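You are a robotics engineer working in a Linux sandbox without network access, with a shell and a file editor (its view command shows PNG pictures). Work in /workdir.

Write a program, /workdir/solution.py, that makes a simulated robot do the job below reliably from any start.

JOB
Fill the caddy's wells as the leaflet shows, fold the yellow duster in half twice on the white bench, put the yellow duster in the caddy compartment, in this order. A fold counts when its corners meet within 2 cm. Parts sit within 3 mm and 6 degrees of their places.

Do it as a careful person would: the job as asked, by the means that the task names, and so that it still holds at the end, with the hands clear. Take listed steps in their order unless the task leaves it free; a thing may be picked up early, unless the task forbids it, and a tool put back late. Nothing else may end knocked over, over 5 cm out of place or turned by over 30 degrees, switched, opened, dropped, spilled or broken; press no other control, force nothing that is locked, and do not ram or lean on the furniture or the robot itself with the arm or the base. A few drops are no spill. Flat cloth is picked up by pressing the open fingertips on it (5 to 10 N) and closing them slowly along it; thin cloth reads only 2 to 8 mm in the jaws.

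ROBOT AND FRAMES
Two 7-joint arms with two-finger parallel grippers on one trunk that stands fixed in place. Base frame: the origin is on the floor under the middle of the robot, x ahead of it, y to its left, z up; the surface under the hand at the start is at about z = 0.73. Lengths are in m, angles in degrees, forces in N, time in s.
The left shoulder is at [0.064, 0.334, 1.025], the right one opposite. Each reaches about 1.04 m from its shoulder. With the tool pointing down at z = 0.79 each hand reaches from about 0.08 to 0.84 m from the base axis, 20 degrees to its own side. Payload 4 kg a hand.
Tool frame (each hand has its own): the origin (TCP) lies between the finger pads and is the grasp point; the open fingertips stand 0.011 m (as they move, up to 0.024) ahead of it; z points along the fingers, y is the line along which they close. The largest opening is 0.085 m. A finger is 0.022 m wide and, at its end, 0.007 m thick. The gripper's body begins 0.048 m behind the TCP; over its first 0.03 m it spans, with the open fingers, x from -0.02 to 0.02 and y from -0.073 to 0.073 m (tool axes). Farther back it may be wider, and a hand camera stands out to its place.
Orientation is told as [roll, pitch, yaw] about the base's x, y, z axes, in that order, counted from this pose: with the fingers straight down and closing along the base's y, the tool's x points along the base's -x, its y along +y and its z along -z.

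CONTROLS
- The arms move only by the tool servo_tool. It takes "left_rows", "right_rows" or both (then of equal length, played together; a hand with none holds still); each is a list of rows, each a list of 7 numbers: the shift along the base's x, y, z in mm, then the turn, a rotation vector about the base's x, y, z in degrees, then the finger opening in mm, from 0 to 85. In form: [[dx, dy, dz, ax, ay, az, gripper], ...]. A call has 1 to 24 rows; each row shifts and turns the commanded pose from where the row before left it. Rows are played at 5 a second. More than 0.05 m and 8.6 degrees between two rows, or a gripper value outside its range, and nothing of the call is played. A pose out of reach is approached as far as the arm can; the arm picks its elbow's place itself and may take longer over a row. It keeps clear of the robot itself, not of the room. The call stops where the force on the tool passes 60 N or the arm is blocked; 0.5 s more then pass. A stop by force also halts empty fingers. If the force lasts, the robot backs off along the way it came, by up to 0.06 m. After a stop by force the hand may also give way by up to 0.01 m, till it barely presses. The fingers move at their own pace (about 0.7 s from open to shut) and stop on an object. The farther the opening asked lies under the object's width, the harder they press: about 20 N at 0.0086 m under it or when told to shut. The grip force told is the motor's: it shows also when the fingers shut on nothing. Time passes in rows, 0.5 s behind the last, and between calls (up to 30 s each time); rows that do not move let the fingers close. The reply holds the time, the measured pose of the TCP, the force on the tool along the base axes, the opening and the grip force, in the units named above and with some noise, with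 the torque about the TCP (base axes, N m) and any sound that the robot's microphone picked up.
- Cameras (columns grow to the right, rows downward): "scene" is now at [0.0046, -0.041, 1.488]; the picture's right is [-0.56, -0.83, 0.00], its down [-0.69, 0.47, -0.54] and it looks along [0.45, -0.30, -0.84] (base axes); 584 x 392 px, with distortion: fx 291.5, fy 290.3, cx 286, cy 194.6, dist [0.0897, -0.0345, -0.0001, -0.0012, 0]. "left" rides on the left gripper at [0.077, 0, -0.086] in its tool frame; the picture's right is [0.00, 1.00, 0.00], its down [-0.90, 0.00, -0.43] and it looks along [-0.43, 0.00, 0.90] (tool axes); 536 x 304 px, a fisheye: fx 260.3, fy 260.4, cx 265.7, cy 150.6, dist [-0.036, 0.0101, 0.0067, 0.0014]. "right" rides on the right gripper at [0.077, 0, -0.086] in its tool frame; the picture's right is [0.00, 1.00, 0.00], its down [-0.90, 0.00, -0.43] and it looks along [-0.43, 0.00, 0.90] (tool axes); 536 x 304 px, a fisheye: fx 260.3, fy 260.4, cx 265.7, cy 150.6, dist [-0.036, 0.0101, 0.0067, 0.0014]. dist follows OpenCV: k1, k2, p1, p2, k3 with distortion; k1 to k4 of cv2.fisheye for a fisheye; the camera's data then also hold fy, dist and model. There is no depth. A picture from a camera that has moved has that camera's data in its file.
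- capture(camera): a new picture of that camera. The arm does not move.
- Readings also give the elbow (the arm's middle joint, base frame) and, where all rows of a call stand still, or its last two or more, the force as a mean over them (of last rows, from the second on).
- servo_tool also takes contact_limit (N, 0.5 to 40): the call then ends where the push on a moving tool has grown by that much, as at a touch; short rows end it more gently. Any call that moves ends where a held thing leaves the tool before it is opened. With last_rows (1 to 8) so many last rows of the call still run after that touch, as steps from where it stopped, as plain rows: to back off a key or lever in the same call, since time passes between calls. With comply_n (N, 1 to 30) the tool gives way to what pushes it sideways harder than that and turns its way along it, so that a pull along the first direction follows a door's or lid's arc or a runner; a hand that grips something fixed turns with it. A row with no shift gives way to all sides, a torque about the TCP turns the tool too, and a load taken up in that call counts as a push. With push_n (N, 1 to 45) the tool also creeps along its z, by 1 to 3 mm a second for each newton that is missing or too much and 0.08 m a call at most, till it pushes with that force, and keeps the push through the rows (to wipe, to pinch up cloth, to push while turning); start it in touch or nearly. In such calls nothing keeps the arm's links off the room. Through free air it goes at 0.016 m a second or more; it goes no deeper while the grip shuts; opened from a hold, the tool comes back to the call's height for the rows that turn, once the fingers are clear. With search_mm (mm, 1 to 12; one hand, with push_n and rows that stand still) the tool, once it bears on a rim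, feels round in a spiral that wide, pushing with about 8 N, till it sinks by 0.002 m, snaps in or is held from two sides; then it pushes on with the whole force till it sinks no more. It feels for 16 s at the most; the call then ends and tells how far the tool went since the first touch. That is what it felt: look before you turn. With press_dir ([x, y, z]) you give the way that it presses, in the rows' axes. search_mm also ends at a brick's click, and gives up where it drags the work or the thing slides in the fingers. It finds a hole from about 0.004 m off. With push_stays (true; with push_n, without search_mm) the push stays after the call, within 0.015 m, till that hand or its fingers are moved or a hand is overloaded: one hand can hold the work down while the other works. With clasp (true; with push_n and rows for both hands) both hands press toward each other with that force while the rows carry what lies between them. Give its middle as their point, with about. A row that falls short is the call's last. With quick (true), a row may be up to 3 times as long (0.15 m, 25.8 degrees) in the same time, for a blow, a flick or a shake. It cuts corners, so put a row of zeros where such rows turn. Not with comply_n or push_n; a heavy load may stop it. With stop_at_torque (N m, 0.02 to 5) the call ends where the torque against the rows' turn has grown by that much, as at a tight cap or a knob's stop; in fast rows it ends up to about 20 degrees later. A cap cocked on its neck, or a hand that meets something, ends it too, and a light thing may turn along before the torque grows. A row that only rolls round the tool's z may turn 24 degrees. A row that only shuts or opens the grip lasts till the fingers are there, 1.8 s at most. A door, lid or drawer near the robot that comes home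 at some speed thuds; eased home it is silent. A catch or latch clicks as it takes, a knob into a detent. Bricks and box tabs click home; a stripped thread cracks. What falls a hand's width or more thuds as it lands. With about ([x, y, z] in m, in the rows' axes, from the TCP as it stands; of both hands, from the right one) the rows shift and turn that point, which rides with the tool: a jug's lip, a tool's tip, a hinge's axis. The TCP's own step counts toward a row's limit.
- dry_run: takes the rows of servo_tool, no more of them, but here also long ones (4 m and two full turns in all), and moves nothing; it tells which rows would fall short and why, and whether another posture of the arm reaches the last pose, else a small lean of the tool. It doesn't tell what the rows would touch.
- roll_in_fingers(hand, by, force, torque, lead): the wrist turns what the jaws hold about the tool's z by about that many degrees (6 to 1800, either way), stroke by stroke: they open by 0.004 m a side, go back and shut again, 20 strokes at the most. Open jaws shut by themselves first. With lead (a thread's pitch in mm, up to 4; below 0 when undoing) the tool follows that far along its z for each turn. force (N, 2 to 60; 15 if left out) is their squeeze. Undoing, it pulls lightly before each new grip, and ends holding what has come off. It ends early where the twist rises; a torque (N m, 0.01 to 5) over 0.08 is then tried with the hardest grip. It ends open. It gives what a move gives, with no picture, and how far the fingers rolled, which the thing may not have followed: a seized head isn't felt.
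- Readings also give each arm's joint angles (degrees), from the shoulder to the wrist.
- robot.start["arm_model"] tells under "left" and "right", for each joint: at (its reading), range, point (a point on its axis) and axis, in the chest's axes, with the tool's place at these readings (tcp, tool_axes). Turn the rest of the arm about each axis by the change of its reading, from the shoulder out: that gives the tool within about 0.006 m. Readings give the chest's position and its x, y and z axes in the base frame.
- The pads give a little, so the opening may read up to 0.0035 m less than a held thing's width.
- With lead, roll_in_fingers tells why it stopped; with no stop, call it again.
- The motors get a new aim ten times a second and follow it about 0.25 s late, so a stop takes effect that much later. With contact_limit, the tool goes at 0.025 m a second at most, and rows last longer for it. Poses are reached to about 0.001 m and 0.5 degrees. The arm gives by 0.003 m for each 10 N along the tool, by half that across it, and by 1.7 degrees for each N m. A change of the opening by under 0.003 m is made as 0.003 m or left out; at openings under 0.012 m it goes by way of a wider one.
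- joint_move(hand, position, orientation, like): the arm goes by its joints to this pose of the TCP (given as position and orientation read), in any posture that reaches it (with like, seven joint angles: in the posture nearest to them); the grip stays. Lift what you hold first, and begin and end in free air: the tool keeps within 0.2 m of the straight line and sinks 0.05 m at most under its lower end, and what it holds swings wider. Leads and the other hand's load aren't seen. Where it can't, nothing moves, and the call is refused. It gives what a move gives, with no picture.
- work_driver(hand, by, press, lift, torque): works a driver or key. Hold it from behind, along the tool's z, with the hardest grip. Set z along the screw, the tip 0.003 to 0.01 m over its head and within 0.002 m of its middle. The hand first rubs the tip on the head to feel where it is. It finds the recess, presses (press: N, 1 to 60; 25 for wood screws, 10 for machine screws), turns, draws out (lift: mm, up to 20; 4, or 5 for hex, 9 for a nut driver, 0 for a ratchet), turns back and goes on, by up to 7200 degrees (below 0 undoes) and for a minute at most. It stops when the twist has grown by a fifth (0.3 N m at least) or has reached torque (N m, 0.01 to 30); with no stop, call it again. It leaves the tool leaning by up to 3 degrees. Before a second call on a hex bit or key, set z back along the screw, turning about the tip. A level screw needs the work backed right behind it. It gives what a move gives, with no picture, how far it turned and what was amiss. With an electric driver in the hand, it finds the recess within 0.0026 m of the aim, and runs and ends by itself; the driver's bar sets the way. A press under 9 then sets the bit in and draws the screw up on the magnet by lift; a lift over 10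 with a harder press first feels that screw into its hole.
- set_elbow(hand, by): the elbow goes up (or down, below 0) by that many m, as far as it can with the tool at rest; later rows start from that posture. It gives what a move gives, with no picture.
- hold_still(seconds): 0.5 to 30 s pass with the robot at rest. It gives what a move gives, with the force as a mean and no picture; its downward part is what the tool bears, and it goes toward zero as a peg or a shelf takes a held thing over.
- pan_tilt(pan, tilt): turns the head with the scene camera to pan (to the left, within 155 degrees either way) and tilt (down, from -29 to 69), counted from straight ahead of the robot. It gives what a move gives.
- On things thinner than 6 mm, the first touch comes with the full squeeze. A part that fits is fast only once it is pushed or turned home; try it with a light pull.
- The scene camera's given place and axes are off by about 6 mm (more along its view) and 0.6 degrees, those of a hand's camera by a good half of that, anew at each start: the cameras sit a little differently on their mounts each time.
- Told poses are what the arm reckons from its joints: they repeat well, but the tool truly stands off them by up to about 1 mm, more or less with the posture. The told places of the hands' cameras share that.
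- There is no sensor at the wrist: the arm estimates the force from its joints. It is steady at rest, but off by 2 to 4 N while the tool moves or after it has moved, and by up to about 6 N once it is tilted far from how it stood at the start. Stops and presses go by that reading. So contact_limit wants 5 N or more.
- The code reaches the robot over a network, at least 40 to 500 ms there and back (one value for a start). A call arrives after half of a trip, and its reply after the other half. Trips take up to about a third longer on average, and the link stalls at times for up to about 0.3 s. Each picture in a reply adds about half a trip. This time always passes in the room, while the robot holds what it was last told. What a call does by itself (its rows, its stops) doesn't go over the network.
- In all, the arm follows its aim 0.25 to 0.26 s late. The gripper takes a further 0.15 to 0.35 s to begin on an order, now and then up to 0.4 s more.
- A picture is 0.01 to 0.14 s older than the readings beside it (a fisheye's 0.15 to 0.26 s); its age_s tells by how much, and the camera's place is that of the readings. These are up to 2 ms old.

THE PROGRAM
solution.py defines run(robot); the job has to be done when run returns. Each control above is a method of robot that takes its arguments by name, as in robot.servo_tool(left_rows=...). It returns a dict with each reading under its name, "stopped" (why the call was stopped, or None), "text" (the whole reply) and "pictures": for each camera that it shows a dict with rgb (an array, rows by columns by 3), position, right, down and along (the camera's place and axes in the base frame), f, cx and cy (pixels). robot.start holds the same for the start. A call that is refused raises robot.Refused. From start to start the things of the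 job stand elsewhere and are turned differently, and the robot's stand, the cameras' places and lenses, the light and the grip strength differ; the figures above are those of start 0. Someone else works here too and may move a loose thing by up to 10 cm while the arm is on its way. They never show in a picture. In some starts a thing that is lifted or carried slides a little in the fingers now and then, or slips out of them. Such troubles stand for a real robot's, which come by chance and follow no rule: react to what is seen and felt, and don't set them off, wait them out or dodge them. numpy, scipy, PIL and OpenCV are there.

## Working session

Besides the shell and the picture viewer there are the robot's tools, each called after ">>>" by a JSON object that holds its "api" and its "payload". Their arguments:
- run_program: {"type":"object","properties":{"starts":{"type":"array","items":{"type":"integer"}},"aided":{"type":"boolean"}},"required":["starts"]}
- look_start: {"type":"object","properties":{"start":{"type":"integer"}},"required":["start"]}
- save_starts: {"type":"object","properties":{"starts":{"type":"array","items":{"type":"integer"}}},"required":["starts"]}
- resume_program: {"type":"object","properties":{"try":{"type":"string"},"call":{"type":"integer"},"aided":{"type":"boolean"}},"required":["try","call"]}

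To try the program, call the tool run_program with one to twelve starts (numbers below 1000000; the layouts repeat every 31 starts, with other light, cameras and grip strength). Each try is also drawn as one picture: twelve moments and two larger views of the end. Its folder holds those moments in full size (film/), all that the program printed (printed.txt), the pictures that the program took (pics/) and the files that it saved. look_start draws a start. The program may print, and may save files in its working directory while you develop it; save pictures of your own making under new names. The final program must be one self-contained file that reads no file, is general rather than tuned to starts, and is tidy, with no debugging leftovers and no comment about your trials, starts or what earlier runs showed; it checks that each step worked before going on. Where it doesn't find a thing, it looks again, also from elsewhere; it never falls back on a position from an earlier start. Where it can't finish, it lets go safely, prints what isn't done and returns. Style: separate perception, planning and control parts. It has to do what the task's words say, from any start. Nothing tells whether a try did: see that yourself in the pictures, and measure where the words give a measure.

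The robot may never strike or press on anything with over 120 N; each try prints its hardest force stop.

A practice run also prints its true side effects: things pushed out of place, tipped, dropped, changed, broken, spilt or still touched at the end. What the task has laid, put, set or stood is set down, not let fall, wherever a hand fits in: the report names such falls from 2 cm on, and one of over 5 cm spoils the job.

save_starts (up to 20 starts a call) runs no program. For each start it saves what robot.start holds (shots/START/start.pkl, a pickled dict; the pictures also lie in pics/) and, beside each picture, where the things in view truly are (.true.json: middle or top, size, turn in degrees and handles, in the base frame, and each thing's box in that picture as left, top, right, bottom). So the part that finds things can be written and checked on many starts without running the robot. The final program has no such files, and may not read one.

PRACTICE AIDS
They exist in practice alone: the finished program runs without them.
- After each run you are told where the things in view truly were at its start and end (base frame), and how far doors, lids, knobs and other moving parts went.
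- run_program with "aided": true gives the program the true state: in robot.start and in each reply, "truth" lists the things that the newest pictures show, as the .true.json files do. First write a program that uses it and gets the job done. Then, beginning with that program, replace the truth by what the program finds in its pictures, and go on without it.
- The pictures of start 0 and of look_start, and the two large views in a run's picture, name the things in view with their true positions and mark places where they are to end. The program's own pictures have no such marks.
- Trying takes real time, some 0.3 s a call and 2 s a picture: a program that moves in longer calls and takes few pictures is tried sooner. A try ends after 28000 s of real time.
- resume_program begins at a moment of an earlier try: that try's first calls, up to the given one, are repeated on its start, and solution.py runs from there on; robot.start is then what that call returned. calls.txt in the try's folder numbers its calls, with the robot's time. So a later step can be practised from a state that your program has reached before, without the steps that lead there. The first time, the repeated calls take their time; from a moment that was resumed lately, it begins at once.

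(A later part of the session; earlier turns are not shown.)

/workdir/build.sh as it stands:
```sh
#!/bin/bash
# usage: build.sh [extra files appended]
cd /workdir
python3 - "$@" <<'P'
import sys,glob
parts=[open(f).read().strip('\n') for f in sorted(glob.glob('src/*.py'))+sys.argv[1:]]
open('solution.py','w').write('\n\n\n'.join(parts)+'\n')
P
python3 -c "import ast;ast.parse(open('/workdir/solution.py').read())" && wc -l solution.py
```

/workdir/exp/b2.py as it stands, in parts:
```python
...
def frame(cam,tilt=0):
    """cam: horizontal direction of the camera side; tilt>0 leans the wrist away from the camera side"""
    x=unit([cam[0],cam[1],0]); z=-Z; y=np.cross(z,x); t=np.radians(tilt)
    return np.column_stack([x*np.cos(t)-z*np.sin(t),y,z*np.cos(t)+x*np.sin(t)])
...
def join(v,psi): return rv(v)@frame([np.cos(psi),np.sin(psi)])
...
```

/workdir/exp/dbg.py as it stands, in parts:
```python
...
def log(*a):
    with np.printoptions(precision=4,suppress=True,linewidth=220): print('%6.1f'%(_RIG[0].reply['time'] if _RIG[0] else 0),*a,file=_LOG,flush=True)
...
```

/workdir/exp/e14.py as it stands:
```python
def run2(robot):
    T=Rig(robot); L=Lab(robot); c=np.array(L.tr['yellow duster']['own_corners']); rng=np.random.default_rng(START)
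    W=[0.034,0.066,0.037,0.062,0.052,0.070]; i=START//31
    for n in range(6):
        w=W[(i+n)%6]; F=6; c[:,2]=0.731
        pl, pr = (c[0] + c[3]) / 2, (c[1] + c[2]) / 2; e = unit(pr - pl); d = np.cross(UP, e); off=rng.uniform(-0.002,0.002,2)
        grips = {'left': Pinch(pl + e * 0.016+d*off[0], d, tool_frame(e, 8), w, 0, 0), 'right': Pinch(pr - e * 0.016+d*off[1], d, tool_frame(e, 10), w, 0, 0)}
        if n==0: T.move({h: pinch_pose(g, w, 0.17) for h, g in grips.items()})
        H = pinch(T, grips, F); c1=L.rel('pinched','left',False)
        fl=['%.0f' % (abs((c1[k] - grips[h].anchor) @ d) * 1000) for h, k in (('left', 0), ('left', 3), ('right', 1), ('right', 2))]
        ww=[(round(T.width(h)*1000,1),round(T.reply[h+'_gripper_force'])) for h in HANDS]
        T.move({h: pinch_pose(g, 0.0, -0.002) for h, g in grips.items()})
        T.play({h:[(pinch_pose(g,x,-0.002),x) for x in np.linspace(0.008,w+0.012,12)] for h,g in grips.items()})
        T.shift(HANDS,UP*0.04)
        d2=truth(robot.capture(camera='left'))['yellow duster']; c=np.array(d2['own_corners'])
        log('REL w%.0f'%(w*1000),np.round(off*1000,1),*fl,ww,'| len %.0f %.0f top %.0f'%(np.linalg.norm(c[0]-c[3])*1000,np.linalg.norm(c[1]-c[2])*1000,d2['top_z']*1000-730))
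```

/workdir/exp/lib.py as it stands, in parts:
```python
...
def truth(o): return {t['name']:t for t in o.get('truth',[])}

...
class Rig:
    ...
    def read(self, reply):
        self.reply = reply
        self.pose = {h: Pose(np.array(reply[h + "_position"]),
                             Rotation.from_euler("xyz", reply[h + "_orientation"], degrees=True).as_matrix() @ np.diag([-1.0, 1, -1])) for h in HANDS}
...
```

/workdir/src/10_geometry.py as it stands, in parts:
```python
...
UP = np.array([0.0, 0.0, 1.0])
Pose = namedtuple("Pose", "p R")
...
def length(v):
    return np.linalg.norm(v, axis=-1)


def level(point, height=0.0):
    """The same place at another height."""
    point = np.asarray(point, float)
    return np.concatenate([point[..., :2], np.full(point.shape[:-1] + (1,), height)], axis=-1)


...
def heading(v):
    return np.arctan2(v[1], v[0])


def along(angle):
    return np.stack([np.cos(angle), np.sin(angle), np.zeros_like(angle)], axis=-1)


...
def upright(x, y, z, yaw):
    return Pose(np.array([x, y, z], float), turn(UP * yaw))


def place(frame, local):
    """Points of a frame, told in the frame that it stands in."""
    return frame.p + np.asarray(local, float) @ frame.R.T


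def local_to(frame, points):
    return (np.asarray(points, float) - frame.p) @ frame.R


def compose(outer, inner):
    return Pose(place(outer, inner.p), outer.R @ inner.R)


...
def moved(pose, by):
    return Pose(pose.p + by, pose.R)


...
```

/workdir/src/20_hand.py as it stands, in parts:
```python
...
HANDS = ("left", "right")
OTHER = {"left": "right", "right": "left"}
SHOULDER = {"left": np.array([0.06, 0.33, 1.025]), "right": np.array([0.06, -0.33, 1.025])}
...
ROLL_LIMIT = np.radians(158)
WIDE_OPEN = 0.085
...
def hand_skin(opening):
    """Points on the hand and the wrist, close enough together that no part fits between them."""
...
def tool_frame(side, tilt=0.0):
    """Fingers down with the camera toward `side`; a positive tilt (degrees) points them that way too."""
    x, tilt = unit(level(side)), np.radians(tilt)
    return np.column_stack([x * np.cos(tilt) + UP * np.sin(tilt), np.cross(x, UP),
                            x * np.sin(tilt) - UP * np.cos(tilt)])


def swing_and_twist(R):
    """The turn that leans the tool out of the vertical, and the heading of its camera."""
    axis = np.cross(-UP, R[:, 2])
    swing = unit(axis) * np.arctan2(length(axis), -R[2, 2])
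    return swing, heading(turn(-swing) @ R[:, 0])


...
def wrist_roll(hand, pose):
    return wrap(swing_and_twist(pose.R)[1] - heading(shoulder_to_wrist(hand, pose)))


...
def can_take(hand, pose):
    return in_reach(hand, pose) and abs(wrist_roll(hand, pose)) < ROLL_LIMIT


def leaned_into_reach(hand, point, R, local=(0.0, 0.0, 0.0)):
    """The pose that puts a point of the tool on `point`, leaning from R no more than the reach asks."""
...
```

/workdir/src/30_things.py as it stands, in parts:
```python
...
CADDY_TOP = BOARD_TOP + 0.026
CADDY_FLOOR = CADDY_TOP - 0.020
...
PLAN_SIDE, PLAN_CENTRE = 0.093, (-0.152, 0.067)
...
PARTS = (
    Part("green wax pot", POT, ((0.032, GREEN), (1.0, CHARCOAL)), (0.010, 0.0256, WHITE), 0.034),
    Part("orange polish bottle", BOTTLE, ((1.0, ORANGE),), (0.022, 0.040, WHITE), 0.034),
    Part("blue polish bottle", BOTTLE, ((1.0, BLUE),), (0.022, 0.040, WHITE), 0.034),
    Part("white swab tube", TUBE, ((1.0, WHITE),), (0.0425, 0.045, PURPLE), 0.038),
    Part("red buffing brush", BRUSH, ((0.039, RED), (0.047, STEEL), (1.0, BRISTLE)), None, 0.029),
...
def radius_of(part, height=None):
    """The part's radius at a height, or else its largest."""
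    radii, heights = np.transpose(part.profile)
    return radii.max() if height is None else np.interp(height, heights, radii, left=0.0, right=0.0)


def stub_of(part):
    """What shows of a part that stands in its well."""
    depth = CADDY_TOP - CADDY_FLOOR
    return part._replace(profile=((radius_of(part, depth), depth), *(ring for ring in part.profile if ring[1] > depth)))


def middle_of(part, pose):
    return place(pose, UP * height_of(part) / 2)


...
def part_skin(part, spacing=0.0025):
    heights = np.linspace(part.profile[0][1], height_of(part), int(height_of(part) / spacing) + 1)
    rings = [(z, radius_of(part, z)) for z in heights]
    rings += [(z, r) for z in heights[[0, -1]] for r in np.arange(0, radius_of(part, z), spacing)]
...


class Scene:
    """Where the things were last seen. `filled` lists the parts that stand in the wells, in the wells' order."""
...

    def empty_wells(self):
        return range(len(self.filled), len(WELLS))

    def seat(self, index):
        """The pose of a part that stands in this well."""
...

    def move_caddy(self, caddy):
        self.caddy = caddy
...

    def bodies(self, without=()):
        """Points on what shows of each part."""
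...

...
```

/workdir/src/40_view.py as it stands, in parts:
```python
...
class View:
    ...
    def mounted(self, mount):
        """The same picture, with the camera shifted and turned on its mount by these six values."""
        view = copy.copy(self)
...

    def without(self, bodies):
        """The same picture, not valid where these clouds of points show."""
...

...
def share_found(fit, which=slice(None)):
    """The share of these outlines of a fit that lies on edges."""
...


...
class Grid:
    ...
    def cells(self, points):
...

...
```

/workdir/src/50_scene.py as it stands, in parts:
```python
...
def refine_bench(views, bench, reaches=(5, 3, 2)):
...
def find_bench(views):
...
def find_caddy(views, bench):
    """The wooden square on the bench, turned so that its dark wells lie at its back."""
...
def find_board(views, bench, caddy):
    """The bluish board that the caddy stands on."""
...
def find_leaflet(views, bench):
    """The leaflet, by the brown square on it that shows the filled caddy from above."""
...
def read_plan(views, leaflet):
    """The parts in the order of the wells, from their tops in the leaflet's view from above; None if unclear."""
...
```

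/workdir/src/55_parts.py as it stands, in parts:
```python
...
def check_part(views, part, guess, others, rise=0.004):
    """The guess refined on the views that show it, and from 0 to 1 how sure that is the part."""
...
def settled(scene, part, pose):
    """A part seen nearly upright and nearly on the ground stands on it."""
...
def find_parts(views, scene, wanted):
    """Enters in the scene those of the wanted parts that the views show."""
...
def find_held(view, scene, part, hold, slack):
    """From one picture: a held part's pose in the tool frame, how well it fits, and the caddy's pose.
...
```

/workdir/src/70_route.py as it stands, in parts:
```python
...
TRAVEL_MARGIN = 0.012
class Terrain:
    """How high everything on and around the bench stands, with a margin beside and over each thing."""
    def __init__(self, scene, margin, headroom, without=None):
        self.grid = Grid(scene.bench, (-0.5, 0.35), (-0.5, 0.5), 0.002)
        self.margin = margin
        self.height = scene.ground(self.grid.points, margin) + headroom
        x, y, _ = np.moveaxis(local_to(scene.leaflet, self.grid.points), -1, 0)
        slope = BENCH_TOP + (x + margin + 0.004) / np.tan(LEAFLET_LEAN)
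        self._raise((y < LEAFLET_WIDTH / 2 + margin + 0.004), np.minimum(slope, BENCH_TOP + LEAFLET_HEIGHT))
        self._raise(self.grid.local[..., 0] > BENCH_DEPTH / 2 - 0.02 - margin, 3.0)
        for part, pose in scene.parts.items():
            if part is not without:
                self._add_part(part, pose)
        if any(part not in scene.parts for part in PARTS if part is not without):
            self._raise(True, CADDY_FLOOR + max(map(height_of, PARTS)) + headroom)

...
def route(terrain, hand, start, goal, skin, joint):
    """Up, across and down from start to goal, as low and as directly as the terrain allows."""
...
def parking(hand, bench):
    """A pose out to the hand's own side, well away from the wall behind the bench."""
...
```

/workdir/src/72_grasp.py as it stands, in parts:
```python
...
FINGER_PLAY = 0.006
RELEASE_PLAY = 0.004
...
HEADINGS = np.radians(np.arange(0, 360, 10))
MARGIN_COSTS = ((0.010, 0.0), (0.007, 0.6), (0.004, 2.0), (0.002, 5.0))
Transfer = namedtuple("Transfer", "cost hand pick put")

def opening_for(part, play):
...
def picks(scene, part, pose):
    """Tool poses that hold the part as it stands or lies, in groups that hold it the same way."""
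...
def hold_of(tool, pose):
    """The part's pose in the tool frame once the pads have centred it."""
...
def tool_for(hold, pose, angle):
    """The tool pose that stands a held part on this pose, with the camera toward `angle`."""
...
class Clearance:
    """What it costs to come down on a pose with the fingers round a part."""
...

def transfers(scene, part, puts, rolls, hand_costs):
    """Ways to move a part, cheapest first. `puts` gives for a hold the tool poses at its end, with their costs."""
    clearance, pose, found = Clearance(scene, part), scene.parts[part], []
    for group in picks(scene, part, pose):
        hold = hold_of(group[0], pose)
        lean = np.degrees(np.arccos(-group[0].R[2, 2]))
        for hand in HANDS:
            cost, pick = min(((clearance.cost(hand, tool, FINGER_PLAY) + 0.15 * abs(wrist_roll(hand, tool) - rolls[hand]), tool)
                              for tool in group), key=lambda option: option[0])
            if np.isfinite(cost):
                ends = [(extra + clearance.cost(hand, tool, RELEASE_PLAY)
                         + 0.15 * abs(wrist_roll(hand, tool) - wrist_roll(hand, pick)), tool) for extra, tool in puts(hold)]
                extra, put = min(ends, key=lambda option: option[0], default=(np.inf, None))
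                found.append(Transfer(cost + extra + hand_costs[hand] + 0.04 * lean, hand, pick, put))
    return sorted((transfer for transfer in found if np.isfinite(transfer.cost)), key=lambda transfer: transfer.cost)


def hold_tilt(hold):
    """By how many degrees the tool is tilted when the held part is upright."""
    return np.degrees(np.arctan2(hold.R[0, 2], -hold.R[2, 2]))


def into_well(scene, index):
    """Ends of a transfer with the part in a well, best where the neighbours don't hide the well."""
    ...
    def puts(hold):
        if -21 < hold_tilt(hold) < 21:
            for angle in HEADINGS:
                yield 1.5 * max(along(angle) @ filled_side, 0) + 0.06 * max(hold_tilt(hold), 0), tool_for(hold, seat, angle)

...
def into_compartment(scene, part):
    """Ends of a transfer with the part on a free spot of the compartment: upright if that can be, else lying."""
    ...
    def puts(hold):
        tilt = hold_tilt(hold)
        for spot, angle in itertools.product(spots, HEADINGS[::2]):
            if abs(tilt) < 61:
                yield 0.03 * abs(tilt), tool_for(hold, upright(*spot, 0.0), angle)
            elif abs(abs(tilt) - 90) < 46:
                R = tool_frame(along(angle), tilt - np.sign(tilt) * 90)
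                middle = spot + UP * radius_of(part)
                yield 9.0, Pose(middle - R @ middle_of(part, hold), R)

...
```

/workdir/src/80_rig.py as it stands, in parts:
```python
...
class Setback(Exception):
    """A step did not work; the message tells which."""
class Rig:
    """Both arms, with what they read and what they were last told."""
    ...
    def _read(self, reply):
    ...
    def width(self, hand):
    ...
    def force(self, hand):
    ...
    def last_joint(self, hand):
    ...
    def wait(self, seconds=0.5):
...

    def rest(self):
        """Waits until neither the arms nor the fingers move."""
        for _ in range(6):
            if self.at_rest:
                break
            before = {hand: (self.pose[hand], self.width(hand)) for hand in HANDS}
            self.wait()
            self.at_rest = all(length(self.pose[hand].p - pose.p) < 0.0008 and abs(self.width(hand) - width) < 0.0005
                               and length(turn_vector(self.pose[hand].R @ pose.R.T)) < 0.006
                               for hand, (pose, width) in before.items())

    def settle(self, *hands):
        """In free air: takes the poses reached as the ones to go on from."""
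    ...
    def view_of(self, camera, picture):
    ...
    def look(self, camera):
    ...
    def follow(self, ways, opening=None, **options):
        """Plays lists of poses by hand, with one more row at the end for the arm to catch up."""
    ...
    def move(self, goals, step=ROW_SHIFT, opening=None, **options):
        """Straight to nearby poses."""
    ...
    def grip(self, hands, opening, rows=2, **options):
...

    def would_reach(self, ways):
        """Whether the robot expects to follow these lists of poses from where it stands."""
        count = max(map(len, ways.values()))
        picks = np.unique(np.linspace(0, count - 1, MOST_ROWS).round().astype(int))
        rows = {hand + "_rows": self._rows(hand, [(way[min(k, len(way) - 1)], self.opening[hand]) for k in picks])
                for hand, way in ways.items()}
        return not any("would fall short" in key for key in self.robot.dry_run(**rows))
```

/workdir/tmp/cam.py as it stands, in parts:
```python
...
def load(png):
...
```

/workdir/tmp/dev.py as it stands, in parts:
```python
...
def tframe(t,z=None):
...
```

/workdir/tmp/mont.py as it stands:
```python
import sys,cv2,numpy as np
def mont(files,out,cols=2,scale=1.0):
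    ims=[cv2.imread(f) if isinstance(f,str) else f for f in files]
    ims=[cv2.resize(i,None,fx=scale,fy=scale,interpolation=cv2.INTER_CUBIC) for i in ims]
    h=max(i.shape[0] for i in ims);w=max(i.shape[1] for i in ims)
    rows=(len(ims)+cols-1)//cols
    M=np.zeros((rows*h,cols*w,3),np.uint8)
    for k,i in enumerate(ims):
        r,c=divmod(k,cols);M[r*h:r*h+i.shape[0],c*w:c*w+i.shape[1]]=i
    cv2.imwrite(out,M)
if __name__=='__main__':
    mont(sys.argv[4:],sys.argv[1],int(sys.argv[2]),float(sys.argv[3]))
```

```bash
cd /workdir && cat > tmp/plan.py <<'P'
from dev import *
import time
SC=pickle.load(open('tmp/sc23.pkl','rb'))
def truth_scene(s):
    T=tab.truth(s); B=tframe(T['white bench']); t=T.get('polishing kit leaflet'); L=moved(tframe(t,.73),-tframe(t).R[:,0]*.0945) if t else Pose(place(B,[.095,.03,0]),B.R)
    sc=Scene(B,tframe(T['wooden caddy'],CADDY_TOP),L); t=T.get('polishing project board'); sc.board=tframe(t) if t else Pose(place(B,[-.095,.18,0]),B.R)
    for p in PARTS:
        t=T[p.name]; sc.parts[p]=Pose(*SC[s][4][p.name]) if t['tilt']>10 else upright(*t['centre'][:2],t['foot_top_z'][0],0)
    return sc
if __name__=='__main__':
  for s in (map(int,sys.argv[1:]) if sys.argv[1:] else range(31)):
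    sc=truth_scene(s); rolls={h:0 for h in HANDS}; hc={h:0 for h in HANDS}; o=[]; t0=time.time()
    for k,p in enumerate(PARTS):
        for n in range(3):
            R=transfers(sc,p,into_well(sc,k),rolls,hc); tag='W'
            if not R: R=transfers(sc,p,into_compartment(sc,p),rolls,hc); tag='C'
            if not R: o.append('NONE'); break
            t=R[0]; hold=hold_of(t.pick,sc.parts[p]); o.append('%s%s %.1f t%d/%d'%(tag,t.hand[0],t.cost,round(np.degrees(np.arcsin(t.pick.R[2,0]))),round(hold_tilt(hold))))
            hc={h:1.5*(h!=t.hand) for h in HANDS}; rolls[t.hand]=wrist_roll(t.hand,t.put); sc.parts[p]=compose(t.put,hold)
            if tag=='W': break
        sc.filled.append(p); sc.parts[p]=sc.seat(k)
    print(s,' | '.join(o),round(time.time()-t0,1))
P
python3 tmp/plan.py
```

```text
0 Wr 0.0 t0/0 | Wr 0.7 t0/0 | Wr 0.0 t0/0 | Wr 0.2 t0/0 | Wr 0.1 t0/0 2.0
1 Wr 1.0 t-20/-20 | Wl 1.8 t0/0 | Wl 0.0 t0/0 | Wl 0.0 t0/0 | Wl 0.3 t-6/-6 1.7
2 Wl 0.2 t0/0 | Wl 0.4 t0/0 | Wl 0.0 t0/0 | Wl 0.3 t0/0 | Wl 0.0 t0/0 1.7
3 Wl 0.8 t-12/-12 | Wl 0.3 t0/0 | Wl 0.0 t0/0 | Wl 0.0 t0/0 | Wl 0.0 t0/0 1.4
4 Wl 0.0 t0/0 | Wl 1.5 t-20/-20 | Wl 1.0 t-6/-6 | Wl 0.1 t0/0 | Wl 0.3 t0/0 1.7
5 Wl 0.0 t0/0 | Wl 0.1 t0/0 | Wl 0.0 t0/0 | Wl 0.2 t-6/-6 | Wl 0.2 t0/0 1.8
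6 Wl 0.0 t0/0 | Cl 15.8 t40/131 | Cl 3.3 t-30/60 | Wl 0.0 t0/0 | Wl 0.0 t0/0 | Wl 0.0 t0/0 | Wl 1.1 t-20/-20 2.6
7 Wl 1.0 t-12/-12 | Wl 0.3 t0/0 | Wl 0.1 t0/0 | Wl 0.0 t0/0 | Wl 0.7 t0/0 1.5
8 Wl 0.0 t0/0 | Wl 0.0 t0/0 | Wl 0.0 t0/0 | Wl 0.1 t0/0 | Wl 0.0 t0/0 1.6
9 Wr 0.2 t0/0 | Wr 0.4 t0/0 | Wr 0.2 t0/0 | Wr 0.0 t0/0 | Wr 0.0 t0/0 1.7
10 Wl 0.1 t0/0 | Wl 0.6 t-6/-6 | Wl 0.3 t-6/-6 | Wl 1.6 t-6/-6 | Wl 0.5 t-12/-12 1.4
11 Wl 0.0 t0/0 | Wl 0.0 t0/0 | Wl 0.1 t0/0 | Wl 0.8 t-6/-6 | Wl 0.7 t6/6 1.5
12 Wr 0.1 t0/0 | Wr 0.1 t0/0 | Wr 0.0 t0/0 | Wr 0.0 t0/0 | Wr 0.7 t0/0 1.6
13 Wl 0.0 t0/0 | Wl 1.1 t-12/-12 | Wl 0.0 t0/0 | Wl 0.1 t0/0 | Wl 6.0 t-6/-6 1.6
14 Wl 0.0 t0/0 | Wl 0.6 t6/6 | Wl 0.0 t0/0 | Wl 0.8 t0/0 | Wl 0.0 t0/0 1.8
15 Wl 0.1 t0/0 | Wl 0.1 t0/0 | Wl 0.1 t0/0 | Wr 1.8 t0/0 | Wr 0.0 t0/0 1.9
16 Wl 0.0 t0/0 | Wl 0.6 t6/6 | Wl 0.0 t0/0 | Cl 10.0 t20/108 | Cl 3.1 t-30/60 | Wl 0.1 t0/0 | Wl 0.0 t0/0 2.8
17 Wr 0.2 t0/0 | Wr 0.4 t0/0 | Wr 0.0 t0/0 | Wr 0.0 t0/0 | Wr 0.0 t0/0 1.8
18 Wl 0.0 t0/0 | Wl 0.0 t0/0 | Wl 0.9 t-6/-6 | Wl 0.2 t0/0 | Wl 0.0 t0/0 1.7
19 Wl 0.1 t0/0 | Wl 0.3 t0/0 | Wl 0.1 t0/0 | Wl 0.0 t0/0 | Wl 0.8 t-20/-20 1.7
20 Wl 0.1 t0/0 | Wl 0.1 t0/0 | Cl 15.7 t40/131 | Cl 3.1 t-30/60 | Wl 0.0 t0/0 | Wl 0.6 t6/6 | Wl 0.0 t0/0 2.8
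21 Wl 0.0 t0/0 | Wl 0.0 t0/0 | Wl 0.0 t0/0 | Wl 0.0 t0/0 | Wl 0.0 t0/0 1.7
22 Wl 0.0 t0/0 | Wl 0.0 t0/0 | Wl 0.0 t0/0 | Wl 0.2 t0/0 | Wl 0.0 t0/0 1.7
23 Wl 0.0 t0/0 | Wl 0.3 t-6/-6 | Wl 0.0 t0/0 | Wl 1.1 t-12/-12 | Wl 0.0 t0/0 1.7
24 Wl 0.4 t0/0 | Wl 0.6 t0/0 | Wl 0.1 t0/0 | Wl 0.2 t0/0 | Wl 0.0 t0/0 1.8
25 Wr 0.1 t0/0 | Wr 3.1 t-12/-12 | Wr 0.0 t0/0 | Wr 0.1 t0/0 | Wr 0.1 t0/0 1.7
26 Wl 0.0 t0/0 | NONE | Wl 0.0 t0/0 | Wl 0.0 t0/0 | Wl 0.2 t0/0 1.6
27 Wl 0.5 t8/0 | Wl 0.0 t0/0 | Wl 0.7 t0/0 | Wl 1.2 t12/12 | Wr 1.8 t0/0 1.8
28 Wl 0.0 t0/0 | Wl 0.2 t0/0 | Wl 0.0 t0/0 | Wl 0.2 t0/0 | Wl 0.0 t0/0 1.6
29 Wl 0.0 t0/0 | Wl 0.0 t0/0 | Wl 0.0 t0/0 | Wl 0.0 t0/0 | Wl 0.0 t0/0 1.7
30 Wr 0.0 t0/0 | Wr 0.4 t0/0 | Wr 1.3 t-12/-12 | Wr 0.0 t0/0 | Wr 0.0 t0/0 1.9
```

```bash
cd /workdir && cat > tmp/t3.py <<'P'
from plan import *
out=[]
for s,i in ((6,1),(20,2),(26,1),(16,3)):
    sc=truth_scene(s); p=PARTS[i]; B=sc.bench
    for k in range(i): sc.filled.append(PARTS[k]); sc.parts[PARTS[k]]=sc.seat(k)
    pose=sc.parts[p]; print(s,'sh',[local_to(B,SHOULDER[h])[:2] for h in HANDS],'foot',local_to(B,pose.p),'axis',pose.R[:,2]@B.R)
    C=Clearance(sc,p); o=[]
    for (t,) in picks(sc,p,pose):
        sk=hand_skin(opening_for(p,FINGER_PLAY)); ter=C.terrains[2][0]; pts=place(t,sk); d=ter.height[ter.grid.cells(pts)]-pts[:,2]
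        o.append('%d/%d:%s%s %d@%s'%(round(np.degrees(np.arcsin(t.R[2,0]))),round(hold_tilt(hold_of(t,pose))),'L'*int(can_take('left',t)),'R'*int(can_take('right',t)),d.max()*1000,(sk[d.argmax()]*1000).astype(int).tolist()))
    print('  '.join(o[1::2]))
    T=Terrain(sc,0.001,0); im=cv2.applyColorMap(np.clip((T.height-.72)*2500,0,255).astype(np.uint8),cv2.COLORMAP_TURBO); a,b=T.grid.cells(pose.p); im=cv2.copyMakeBorder(im,70,70,70,70,0)[a:a+140,b:b+140][::-1,::-1]; out.append(cv2.resize(im,None,fx=1.7,fy=1.7))
mont(out,'tmp/m.png',4,1)
P
python3 tmp/t3.py
```

```text
6 sh [array([-0.2206,  0.618 ]), array([-0.6873,  0.1513])] foot [0.0442 0.0383 0.0146] axis [-0.1166 -0.9931 -0.0155]
-50/41: 16@[105, -27, -60]  -30/61: 30@[-4, 50, -20]  -10/81: 31@[4, 50, -20]  10/101:L 30@[4, 50, -20]  30/121:L 10@[14, 50, -20]  50/141:L -2@[-11, -28, 22]  -60/-151:L 46@[105, -27, -60]  -40/-131:L 3@[105, -27, -60]  -20/-111:L 26@[-14, -50, -20]  0/-91:L 32@[-14, -50, -20]  20/-71: 32@[-4, -50, -20]  40/-51: 26@[14, -50, -20]  60/-31: -2@[-11, -28, 22]
20 sh [array([-0.1711,  0.7184]), array([-0.6378,  0.2517])] foot [0.0319 0.0783 0.0144] axis [-0.0994 -0.9949 -0.0152]
-50/41: 62@[11, 21, 12]  -30/61: 59@[11, 21, 12]  -10/81: 58@[11, 21, 12]  10/101:LR 64@[11, 21, 22]  30/121:LR 57@[11, 21, 22]  50/141:LR 5@[-14, 52, -23]  -60/-151:L 102@[105, -27, -90]  -40/-131:LR 54@[-11, -28, 22]  -20/-111:LR 60@[-11, -28, 22]  0/-91:R 68@[-11, -28, 22]  20/-71: 59@[-11, -28, 12]  40/-51: 61@[-11, -28, 12]  60/-31: 64@[-11, -28, 12]
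26 sh [array([-0.2708,  0.6682]), array([-0.7375,  0.2015])] foot [0.0155 0.0466 0.0151] axis [-0.1363 -0.9905 -0.0157]
-50/41: 16@[105, -27, -60]  -30/61: 18@[-14, 50, -20]  -10/81: 24@[-7, 43, -19]  10/101:L 24@[-4, 50, -20]  30/121:L 23@[4, 50, -20]  50/141:L 12@[-20, 35, -19]  -60/-151:L 46@[105, -27, -60]  -40/-131:L 19@[-14, -50, -20]  -20/-111:L 25@[4, -50, -20]  0/-91: 25@[-4, -50, -20]  20/-71: 22@[4, -50, -20]  40/-51: -2@[-11, -28, 22]  60/-31: -2@[-11, -28, 22]
16 sh [array([-0.2708,  0.6682]), array([-0.7375,  0.2015])] foot [0.0713 0.298  0.009 ] axis [ 0.9991 -0.0301  0.0292]
-50/38: 2255@[105, -9, -106]  -30/58:L 2180@[105, -27, -130]  -10/78:L 28@[14, 50, -23]  10/98:L -2@[14, 50, -23]  30/118:LR -2@[-11, -26, 22]  50/138:LR -2@[-11, -26, 22]  -60/-148:L 78@[105, -27, -100]  -40/-128:L 16@[105, -27, -110]  -20/-108:L -2@[11, -26, 22]  0/-88:L 15@[-14, -50, -23]  20/-68:L 1937@[-48, 0, -340]  40/-48: 2127@[-48, 0, -190]  60/-28: 2207@[-48, 0, -160]
```

View /workdir/tmp/m.png

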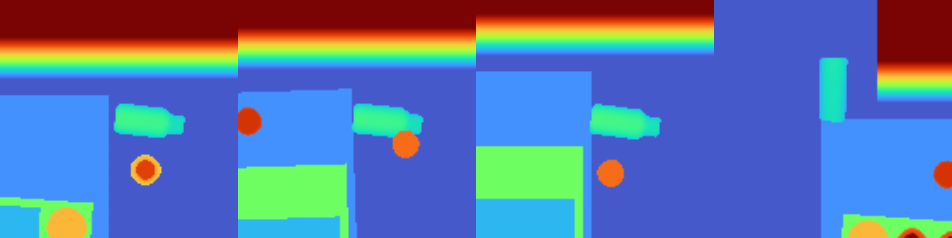

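```bash
cd /workdir && python3 - <<'P'
f='src/72_grasp.py'; s=open(f).read()
s=s.replace('Transfer = namedtuple("Transfer", "cost hand pick put")','TIGHT = 3.0\nTransfer = namedtuple("Transfer", "cost part well hand pick put")')
s=s.replace('''def transfers(scene, part, puts, rolls, hand_costs):
    """Ways to move a part, cheapest first. `puts` gives for a hold the tool poses at its end, with their costs."""
    clearance, pose, found = Clearance(scene, part), scene.parts[part], []
''','''def transfers(scene, part, well, rolls, hand_costs):
    """Ways to move a part into a well, or with None for the well into the compartment."""
    clearance, pose, found = Clearance(scene, part), scene.parts[part], []
    puts = into_compartment(scene, part) if well is None else into_well(scene, well)
''')
s=s.replace('''                found.append(Transfer(cost + extra + hand_costs[hand] + 0.04 * lean, hand, pick, put))
    return sorted((transfer for transfer in found if np.isfinite(transfer.cost)), key=lambda transfer: transfer.cost)
''','''                found.append(Transfer(cost + extra + hand_costs[hand] + 0.04 * lean, part, well, hand, pick, put))
    return [transfer for transfer in found if np.isfinite(transfer.cost)]


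def next_transfers(scene, part, rolls, hand_costs):
    """The best next moves toward putting a part in its well: straight there, by way of the
    compartment, or first taking a neighbour out of the way."""
    def own(scene):
        return (transfers(scene, part, len(scene.filled), rolls, hand_costs)
                + transfers(scene, part, None, rolls, hand_costs))

    def cheapest(options):
        return min((transfer.cost for transfer in options), default=np.inf)

    options = own(scene)
    for other, pose in scene.parts.items():
        if cheapest(options) > TIGHT and other not in (part, *scene.filled) and length(pose.p - scene.parts[part].p) < 0.15:
            cleared = copy.copy(scene)
            cleared.parts = {**scene.parts, other: moved(pose, -UP)}
            after = min(cheapest(own(cleared)), 30.0)
            options += [transfer._replace(cost=transfer.cost - 2.0 + after)
                        for transfer in transfers(scene, other, None, rolls, hand_costs)]
    return sorted(options, key=lambda transfer: transfer.cost)
''')
s=s.replace('''                yield 0.03 * abs(tilt), tool_for''','''                yield 4.0 + 0.0008 * tilt ** 2, tool_for''')
s=s.replace('''                yield 9.0, Pose(middle - R @ middle_of(part, hold), R)''','''                leaning = Pose(middle, tool_frame(-R @ hold.R[:, 2], 45))
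                yield (11.0 if any(can_take(hand, leaning) for hand in HANDS) else 14.0), Pose(middle - R @ middle_of(part, hold), R)''')
s=s.replace('''        if -21 < hold_tilt(hold) < 21:''','''        if abs(hold_tilt(hold)) < 21:''')
# order: put the ends before the search
a=s.index('def transfers('); b=s.index('def hold_tilt(')
s=s[:a]+s[b:]+'\n\n'+s[a:b].rstrip()+'\n'
open(f,'w').write(s)
f='tmp/plan.py'; s=open(f).read()
a=s.index('        for n in range(3)'); b=s.index('        sc.filled.append')
s=s[:a]+'''        for n in range(6):
            R=next_transfers(sc,p,rolls,hc)
            if not R: o.append('NONE'); break
            t=R[0]; hold=hold_of(t.pick,sc.parts[t.part]); o.append('%s%s%s %.1f t%d/%d'%(t.part.name[0],'C' if t.well is None else 'W',t.hand[0],t.cost,round(np.degrees(np.arcsin(t.pick.R[2,0]))),round(hold_tilt(hold))))
            hc={h:1.5*(h!=t.hand) for h in HANDS}; rolls[t.hand]=wrist_roll(t.hand,t.put); sc.parts[t.part]=compose(t.put,hold)
            if t.well is not None: break
'''+s[b:]
open(f,'w').write(s)
P
python3 tmp/plan.py 6 16 20 26 13 25 1 27
cat > src/82_bench.py <<'P'
# --------------------------------------------------------------------------------------
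# Control: getting about the bench and looking at it
# --------------------------------------------------------------------------------------

LOOK_HEIGHT = 0.92
SURVEY = ((0.02, 0.02), (0.02, 0.17), (0.12, 0.31), (0.0, 0.32), (-0.13, 0.32))
WIDER_SURVEY = ((-0.2, 0.15), (-0.15, 0.0), (-0.17, -0.2), (0.0, -0.2), (-0.05, 0.15), (0.2, 0.32), (-0.2, 0.32))


class Bench:
    """The robot at the bench: what it knows of the scene, and the moves that keep clear of it."""

    def __init__(self, robot):
        self.rig = Rig(robot)
        self.scene = None
        self.calibrated, self.parked = set(), set()
        self.hand = None

    def find_scene(self):
        """Finds the bench, the caddy and the leaflet, turning the head if the first pictures don't show them."""
        views = [self.rig.view_of(camera, picture) for camera, picture in self.rig.robot.start["pictures"].items()]
        for pan, tilt in ((0, 55), (40, 55), (-40, 55), (20, 68), (-20, 68), (None, None)):
            bench = find_bench(views)
            things = bench and (find_caddy(views, bench), find_leaflet(views, bench))
            if things and None not in things:
                self.scene = Scene(bench, *things)
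                return
            if pan is not None:
                self.rig.turn_head(pan, tilt)
                views.append(self.rig.look("scene"))
        raise Setback("the bench, the caddy and the leaflet were not all found")

    def way(self, hand, start, goal, joint, load=None):
        """Rows from start to goal. `load` is a held part with its pose in the tool frame."""
        skin = hand_skin(round(self.rig.opening[hand], 3) if load is None else opening_for(load[0], 0.0))
        if load is not None:
            skin = np.vstack([skin, place(load[1], part_skin(load[0], 0.008))])
        return route(Terrain(self.scene, TRAVEL_MARGIN, TRAVEL_MARGIN, load and load[0]), hand, start, goal, skin, joint)

    def travel(self, hand, goal, opening=None, load=None):
        rig = self.rig
        if opening is not None and abs(opening - rig.opening[hand]) > 0.001:
            rig.grip([hand], opening)
        rows = self.way(hand, rig.aim[hand], goal, rig.last_joint(hand), load)
        self.parked.discard(hand)
        stopped = "no free way" if rows is None else rig.follow({hand: rows})
        if stopped:
            raise Setback(f"the {hand} hand did not get there: {stopped}")

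    def park(self, hand):
        if hand not in self.parked:
            self.travel(hand, parking(hand, self.scene.bench))
            self.parked.add(hand)

    def use(self, hand):
        """Makes room for a hand, and the first time finds how its camera sits."""
        self.park(OTHER[hand])
        self.hand = hand
        if hand not in self.calibrated:
            self.calibrate(hand)

    def calibrate(self, hand):
        rig, scene = self.rig, self.scene
        point = level(place(scene.caddy, [0.06, 0.0, 0.0]), 0.87)
        rolls = np.radians([135, 45, -45, -135]) * (1 if wrist_roll(hand, rig.aim[hand]) > 0 else -1)
        views = []
        for roll in rolls:
            side = along(heading(point - SHOULDER[hand]) + roll)
            self.travel(hand, leaned_into_reach(hand, point, tool_frame(side)), WIDE_OPEN)
            views.append(rig.look(hand).without(scene.bodies()))
        caddy, fit = calibrate(views, scene.caddy, scene.empty_wells())
        if share_found(fit) < 0.5:
            caddy, fit = calibrate(views, find_caddy(views, scene.bench) or caddy, scene.empty_wells())
        if share_found(fit) < 0.5:
            raise Setback("the caddy was not found from close by")
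        scene.move_caddy(caddy)
        rig.mount[hand] = fit.values[4:]
        self.calibrated.add(hand)
        return [view.mounted(rig.mount[hand]) for view in views]

    def look_over(self, point, height=LOOK_HEIGHT, toward=None):
        """A view from over a point, with the camera looking along `toward` if that can be."""
        hand, now = self.hand, self.rig.aim[self.hand]
        terrain = Terrain(self.scene, TRAVEL_MARGIN, TRAVEL_MARGIN)

        def cost(pose):
            roll = wrist_roll(hand, pose)
            return (abs(roll - wrist_roll(hand, now)) * 0.3 + 10 * (abs(roll) > ROLL_LIMIT) + 4 * length(swing_and_twist(pose.R)[0])
                    + 30 * max(terrain.lift(pose, hand_skin(WIDE_OPEN)), 0) + (0 if toward is None else 2 * pose.R[:, 0] @ toward))

        pose = min((leaned_into_reach(hand, level(point, height), tool_frame(along(angle))) for angle in HEADINGS[::2]), key=cost)
        lift = max(terrain.lift(pose, hand_skin(WIDE_OPEN)), 0)
        if lift < 0.15:
            self.travel(hand, leaned_into_reach(hand, pose.p + UP * lift, pose.R), WIDE_OPEN)
        return self.rig.look(hand)

    def nearer_hand(self, point):
        return min(HANDS, key=lambda hand: abs(length(level(point - SHOULDER[hand])) - 0.4))

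    def survey(self):
        """Looks the bench over, and tells the order of the parts that the leaflet shows."""
        scene = self.scene
        self.hand = self.nearer_hand(place(scene.bench, [0.0, 0.12, 0.0]))
        self.park(OTHER[self.hand])
        views = self.calibrate(self.hand)
        order = None
        for back, side in ((0.09, 0.0), (0.11, 0.05), (0.12, -0.05)):
            views.append(self.look_over(place(scene.leaflet, [-back, PLAN_CENTRE[0] + side, 0.0]), 0.89, scene.bench.R[:, 0]))
            scene.leaflet = find_leaflet(views, scene.bench) or scene.leaflet
            order = read_plan(views, scene.leaflet)
            if order:
                break
        else:
            raise Setback("the leaflet could not be read")
        views += [self.look_over(place(scene.bench, [*stop, 0.0])) for stop in SURVEY]
        scene.bench = refine_bench(views, scene.bench)
        scene.board = find_board(views, scene.bench, scene.caddy)
        self.search(views)
        return order

    def search(self, views, first=()):
        """Looks for the parts whose places aren't known, from these points first and then all over the bench."""
        scene = self.scene
        stops = [*first, *(place(scene.bench, [*stop, 0.0]) for stop in (SURVEY if len(first) else ()) + WIDER_SURVEY)]
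        while True:
            if len(views) > 1:
                find_parts(views, scene, scene.missing())
            if not scene.missing():
                return
            if not stops:
                raise Setback("not found: " + ", ".join(part.name for part in scene.missing()))
            views.append(self.look_over(stops.pop(0)))

    def look_again(self, part):
        """Forgets where a part was, and looks for it, first round that place."""
        last = self.scene.parts.pop(part).p
        ahead, left = self.scene.bench.R.T[:2]
        self.search([], [last + 0.05 * left, last - 0.05 * left, last - 0.06 * ahead])
P
cat > src/85_fill.py <<'P'
# --------------------------------------------------------------------------------------
# Control: filling the wells
# --------------------------------------------------------------------------------------

TOUCH = 6.0
WELL_DEPTH = CADDY_TOP - CADDY_FLOOR


class Filler:
    """Moves the parts, one transfer at a time."""

    def __init__(self, bench):
        self.bench, self.rig, self.scene = bench, bench.rig, bench.scene

    def fill(self, part):
        """Puts a part in the next well."""
        setbacks = 0
        while part not in self.scene.filled:
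            transfer = self.choose(part)
            try:
                self.carry_out(transfer)
                setbacks += 0.5
            except Setback as setback:
                print(f"{transfer.part.name}: {setback}")
                self.let_go(transfer)
                self.bench.look_again(transfer.part)
                setbacks += 1
            if setbacks > 8:
                raise Setback(f"the {part.name} would not go into its well")

    def choose(self, part):
        """The cheapest next transfer that the robot expects to be able to follow."""
        rig, bench = self.rig, self.bench
        rolls = {hand: wrist_roll(hand, rig.aim[hand]) for hand in HANDS}
        hand_costs = {hand: 1.0 * (hand != bench.hand) + 0.5 * (hand not in bench.calibrated) for hand in HANDS}
        for transfer in next_transfers(self.scene, part, rolls, hand_costs)[:8]:
            hand = transfer.hand
            bench.use(hand)
            there = bench.way(hand, rig.aim[hand], transfer.pick, rig.last_joint(hand))
            onward = bench.way(hand, transfer.pick, transfer.put, wrist_roll(hand, transfer.pick))
            if there and onward and rig.would_reach({hand: there}) and rig.would_reach({hand: there + onward}):
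                return transfer
        raise Setback(f"there is no way to take the {part.name}")

    def carry_out(self, transfer):
        part, scene = transfer.part, self.scene
        hold = self.take(transfer)
        if hold is None:
            return
        if transfer.well is None:
            self.set_down(transfer, hold)
        else:
            self.insert(transfer, hold)
        self.let_go(transfer)
        self.check_put(transfer)

    def over(self, part, tool, pose):
        """The tool raised so that its fingertips are clear of the part."""
        top = place(pose, part_skin(part, 0.008))[:, 2].max()
        lowest = place(tool, hand_skin(opening_for(part, FINGER_PLAY)))[:, 2].min()
        return moved(tool, UP * (top + 0.012 - lowest))

    def take(self, transfer):
        """Grips the part and tells its pose in the tool frame; None if it stands elsewhere than was planned for."""
        rig, scene, part, hand = self.rig, self.scene, transfer.part, transfer.hand
        planned = scene.parts[part]
        self.bench.travel(hand, self.over(part, transfer.pick, planned), opening_for(part, FINGER_PLAY))
        pose, score = check_part([rig.look(hand)], part, planned, scene.bodies(without=[part]), rise=0.0004)
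        if score < SURE * 0.8:
            raise Setback("it is not where it was seen")
        scene.parts[part] = pose = settled(scene, part, pose)
        shift = level(middle_of(part, pose) - middle_of(part, planned))
        if length(shift) > 0.004 or pose.R[:, 2] @ planned.R[:, 2] < np.cos(np.radians(7)):
            return None
        pick = moved(transfer.pick, shift)
        rig.home_in(hand, self.over(part, pick, pose), 0.0006)
        if rig.shift([hand], pick.p - self.over(part, pick, pose).p, 0.005, contact_limit=TOUCH + 1):
            if rig.pose[hand].p[2] > pick.p[2] + 0.002:
                raise Setback("the fingers met something on the way down")
            rig.shift([hand], UP * 0.003)
        rig.grip([hand], 0.0, 1)
        rig.rest()
        self.check_grip(transfer)
        hold = hold_of(rig.pose[hand], pose)
        if rig.shift([hand], UP * 0.012, 0.006):
            raise Setback("it slipped out as it was lifted")
        self.check_grip(transfer)
        return hold

    def check_grip(self, transfer):
        if not -0.008 < self.rig.width(transfer.hand) - 2 * radius_of(transfer.part) < 0.002:
            raise Setback("it is not in the fingers")

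    def set_down(self, transfer, hold):
        """Lowers the part in the compartment until that bears it."""
        rig, part, hand = self.rig, transfer.part, transfer.hand
        self.bench.travel(hand, moved(transfer.put, UP * 0.012), load=(part, hold))
        self.check_grip(transfer)
        hold, share, _ = find_held(rig.look(hand), self.scene, part, hold, 0.003)
        put = transfer.put
        if abs(hold_tilt(hold)) < 75 and share > 0.4:
            pose = compose(put, hold)
            put = tool_for(hold, Pose(level(pose.p, CADDY_FLOOR), None), swing_and_twist(put.R)[1])
            rig.move({hand: moved(put, UP * 0.012)}, 0.01)
        rig.move({hand: moved(put, -UP * 0.008)}, 0.0015, contact_limit=TOUCH)
        rig.shift([hand], UP * 0.0015)
        self.check_grip(transfer)
        self.scene.parts[part] = compose(rig.pose[hand], hold)

    def insert(self, transfer, hold):
        """Sights the part on its well and lowers it; where it lands on the rim, sights again."""
        rig, scene, part, hand = self.rig, self.scene, transfer.part, transfer.hand
        angle = swing_and_twist(transfer.put.R)[1]

        def at(height):
            return tool_for(hold, moved(scene.seat(transfer.well), UP * (WELL_DEPTH + height)), angle)

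        def sight(slack):
            self.check_grip(transfer)
            seen, share, caddy = find_held(rig.look(hand), scene, part, hold, slack)
            log('SIGHT',round(share,2),(seen.p-hold.p)*1000,round(hold_tilt(seen)-hold_tilt(hold),1),caddy and (caddy.p-scene.caddy.p)*1000,rig.width(hand))
            if caddy is None or share < 0.3:
                raise Setback("it could not be sighted on its well")
            scene.move_caddy(caddy)
            return seen

        self.bench.travel(hand, at(0.022), load=(part, hold))
        hold = sight(0.003)
        for attempt in range(5):
            rig.home_in(hand, at(0.004), 0.0005)
            hold = sight(0.0006)
            rig.home_in(hand, at(0.003), 0.00015)
            st=rig.shift([hand], -UP * (WELL_DEPTH + 0.008), 0.0013, contact_limit=TOUCH)
            foot = compose(rig.pose[hand], hold).p
            log('DOWN',attempt,bool(st),(foot-scene.seat(transfer.well).p)@tool_frame(along(angle))*1000,rig.force(hand))
            self.check_grip(transfer)
            if foot[2] < CADDY_FLOOR + 0.005:
                rig.shift([hand], UP * 0.001)
                scene.parts[part] = scene.seat(transfer.well)
                return
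            rig.shift([hand], UP * 0.005, 0.003)
        raise Setback("it would not go into its well")

    def let_go(self, transfer):
        """Opens the fingers, once what they hold is borne, and raises them clear of it."""
        rig, hand = self.rig, transfer.hand
        if rig.opening[hand] == 0.0:
            rig.grip([hand], opening_for(transfer.part, RELEASE_PLAY), 1)
            rig.rest()
        rig.settle(hand)
        rig.move({hand: leaned_into_reach(hand, rig.aim[hand].p + UP * 0.065, rig.aim[hand].R)}, 0.015)

    def check_put(self, transfer):
        """Sees that the part is where it was put."""
        scene, part = self.scene, transfer.part
        expected = scene.parts[part]
        shape = part if transfer.well is None else stub_of(part)
        pose, score = check_part([self.rig.look(transfer.hand)], shape, expected, scene.bodies(without=[part]), rise=0.001)
        log('PUT',part.name,round(score,2),(pose.p-expected.p)*1000,np.degrees(np.arccos(min(pose.R[:,2]@expected.R[:,2],1))).round(1))
        if score < SURE * 0.8:
            raise Setback("it is not where it was put")
        if transfer.well is None:
            scene.parts[part] = settled(scene, part, pose)
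        elif length(pose.p - expected.p) > 0.004 or pose.R[2, 2] < np.cos(np.radians(6)):
            raise Setback("it does not sit in its well")
        else:
            scene.filled.append(part)
P
python3 - <<'P'
f='/workdir/src/80_rig.py'; s=open(f).read()
s=s.replace('''    def rest(self):''','''    def turn_head(self, pan, tilt):
        self._read(self.robot.pan_tilt(pan=pan, tilt=tilt))
        self.wait()

    def rest(self):''')
s=s.replace('''    def would_reach(''','''    def home_in(self, hand, goal, tolerance):
        """To a nearby pose, aiming off by what the arm is seen to miss it."""
        aim = goal
        for _ in range(4):
            if self.move({hand: aim}, 0.008):
                raise Setback(f"the {hand} hand was stopped: {self.reply['stopped']}")
            self.rest()
            miss = goal.p - self.pose[hand].p
            if length(miss[:2]) < tolerance:
                break
            aim = Pose(aim.p + miss, goal.R @ self.pose[hand].R.T @ aim.R)

    def would_reach(''')
open(f,'w').write(s)
f='/workdir/src/30_things.py'; s=open(f).read()
s=s.replace('''    def empty_wells(self):''','''    def missing(self):
        return [part for part in PARTS if part not in self.parts]

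    def empty_wells(self):''')
open(f,'w').write(s)
f='/workdir/src/70_route.py'; s=open(f).read()
s=s.replace("        if any(part not in scene.parts for part in PARTS if part is not without):","        if scene.missing():")
open(f,'w').write(s)
P
cat > exp/p1.py <<'P'
def run2(robot):
    B=Bench(robot); B.find_scene(); order=B.survey(); S=B.scene
    def err(p): t=TRUTH.get(p.name); return t and round(length(middle_of(p,S.parts[p])-t['centre'])*1000,1)
    log('SURVEY',[p.name[0] for p in order],[err(p) for p in PARTS],B.rig.mount[B.hand]*1000)
    F=Filler(B); _c=F.carry_out
    def co(t): log('MOVE',t.part.name,t.well,t.hand,round(t.cost,1),round(np.degrees(np.arcsin(t.pick.R[2,0]))),np.round(B.rig.reply[t.hand+'_joint angles'])); _c(t)
    F.carry_out=co
    for p in order: F.fill(p)
    log('DONE')
P
cat >> exp/dbg.py <<'P'
_sb=Setback.__init__
def _sb2(s,*a): _sb(s,*a); log('SETBACK',*a)
Setback.__init__=_sb2
P
./build.sh exp/dbg.py exp/p1.py; python3 tmp/fake.py 0 | cut -c1-600
```

```text
6 gWl 0.0 t0/0 | bCl 13.1 t0/0 | NONE | bWl 0.2 t0/0 | wWl 0.0 t0/0 | rWl 1.2 t-20/-20 4.5
16 gWl 0.0 t0/0 | oWl 0.6 t6/6 | bWl 0.0 t0/0 | wCl 12.0 t20/108 | wCl 8.1 t-30/60 | wWl 0.1 t0/0 | rWl 0.0 t0/0 5.0
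20 gWl 0.1 t0/0 | oWl 0.1 t0/0 | wCl 16.8 t20/20 | bCl 11.6 t-10/-101 | bCr 9.0 t50/-40 | bWr 0.4 t0/0 | wWr 0.2 t-6/-6 | rWr 0.0 t0/0 10.2
26 gWl 0.0 t0/0 | wCl 13.5 t0/0 | oCl 11.5 t10/101 | wCl 9.7 t0/0 | wCl 9.7 t0/0 | wCl 9.7 t0/0 | wCl 9.7 t0/0 | bWl 0.0 t0/0 | wWl 0.1 t0/0 | rWl 0.1 t0/0 14.7
13 gWl 0.0 t0/0 | oWl 1.1 t-12/-12 | bWl 0.0 t0/0 | wWl 0.1 t0/0 | rCl 5.5 t-20/-20 | rWl 0.4 t0/0 5.1
25 gWr 0.1 t0/0 | wCr 2.8 t0/0 | oWr 0.7 t-6/-6 | bWr 0.0 t0/0 | wWr 0.0 t0/0 | rWr 0.0 t0/0 7.5
1 gWr 1.0 t-20/-20 | oWl 1.8 t0/0 | bWl 0.0 t0/0 | wWl 0.0 t0/0 | rWl 0.3 t-6/-6 4.3
27 gWl 0.5 t8/0 | oWl 0.0 t0/0 | bWl 0.7 t0/0 | wWl 1.2 t12/12 | rWr 1.8 t0/0 4.3
1650 solution.py
  50.3 SETBACK not found: green wax pot
  50.3 EXC Traceback (most recent call last): |   File "/workdir/solution.py", line 1634, in run |     try: (globals().get('run2') or _run)(_Spy(robot)) |          ~~~~~~~~~~~~~~~~~~~~~~~~~~~~~~~^^^^^^^^^^^^^ |   File "/workdir/solution.py", line 1643, in run2 |     B=Bench(robot); B.find_scene(); order=B.survey(); S=B.scene |                                           ~~~~~~~~^^ |   File "/workdir/solution.py", line 1405, in survey |     self.search(views) |     ~~~~~~~~~~~^^^^^^^ |   File "/workdir/solution.py", line 1418, in search |     raise Setback("not found: " + ", ".join(part.name for 
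  50.3 END cpu 16
/workdir/src/72_grasp.py:109: RuntimeWarning: invalid value encountered in arccos
  lean = np.degrees(np.arccos(-group[0].R[2, 2]))
```

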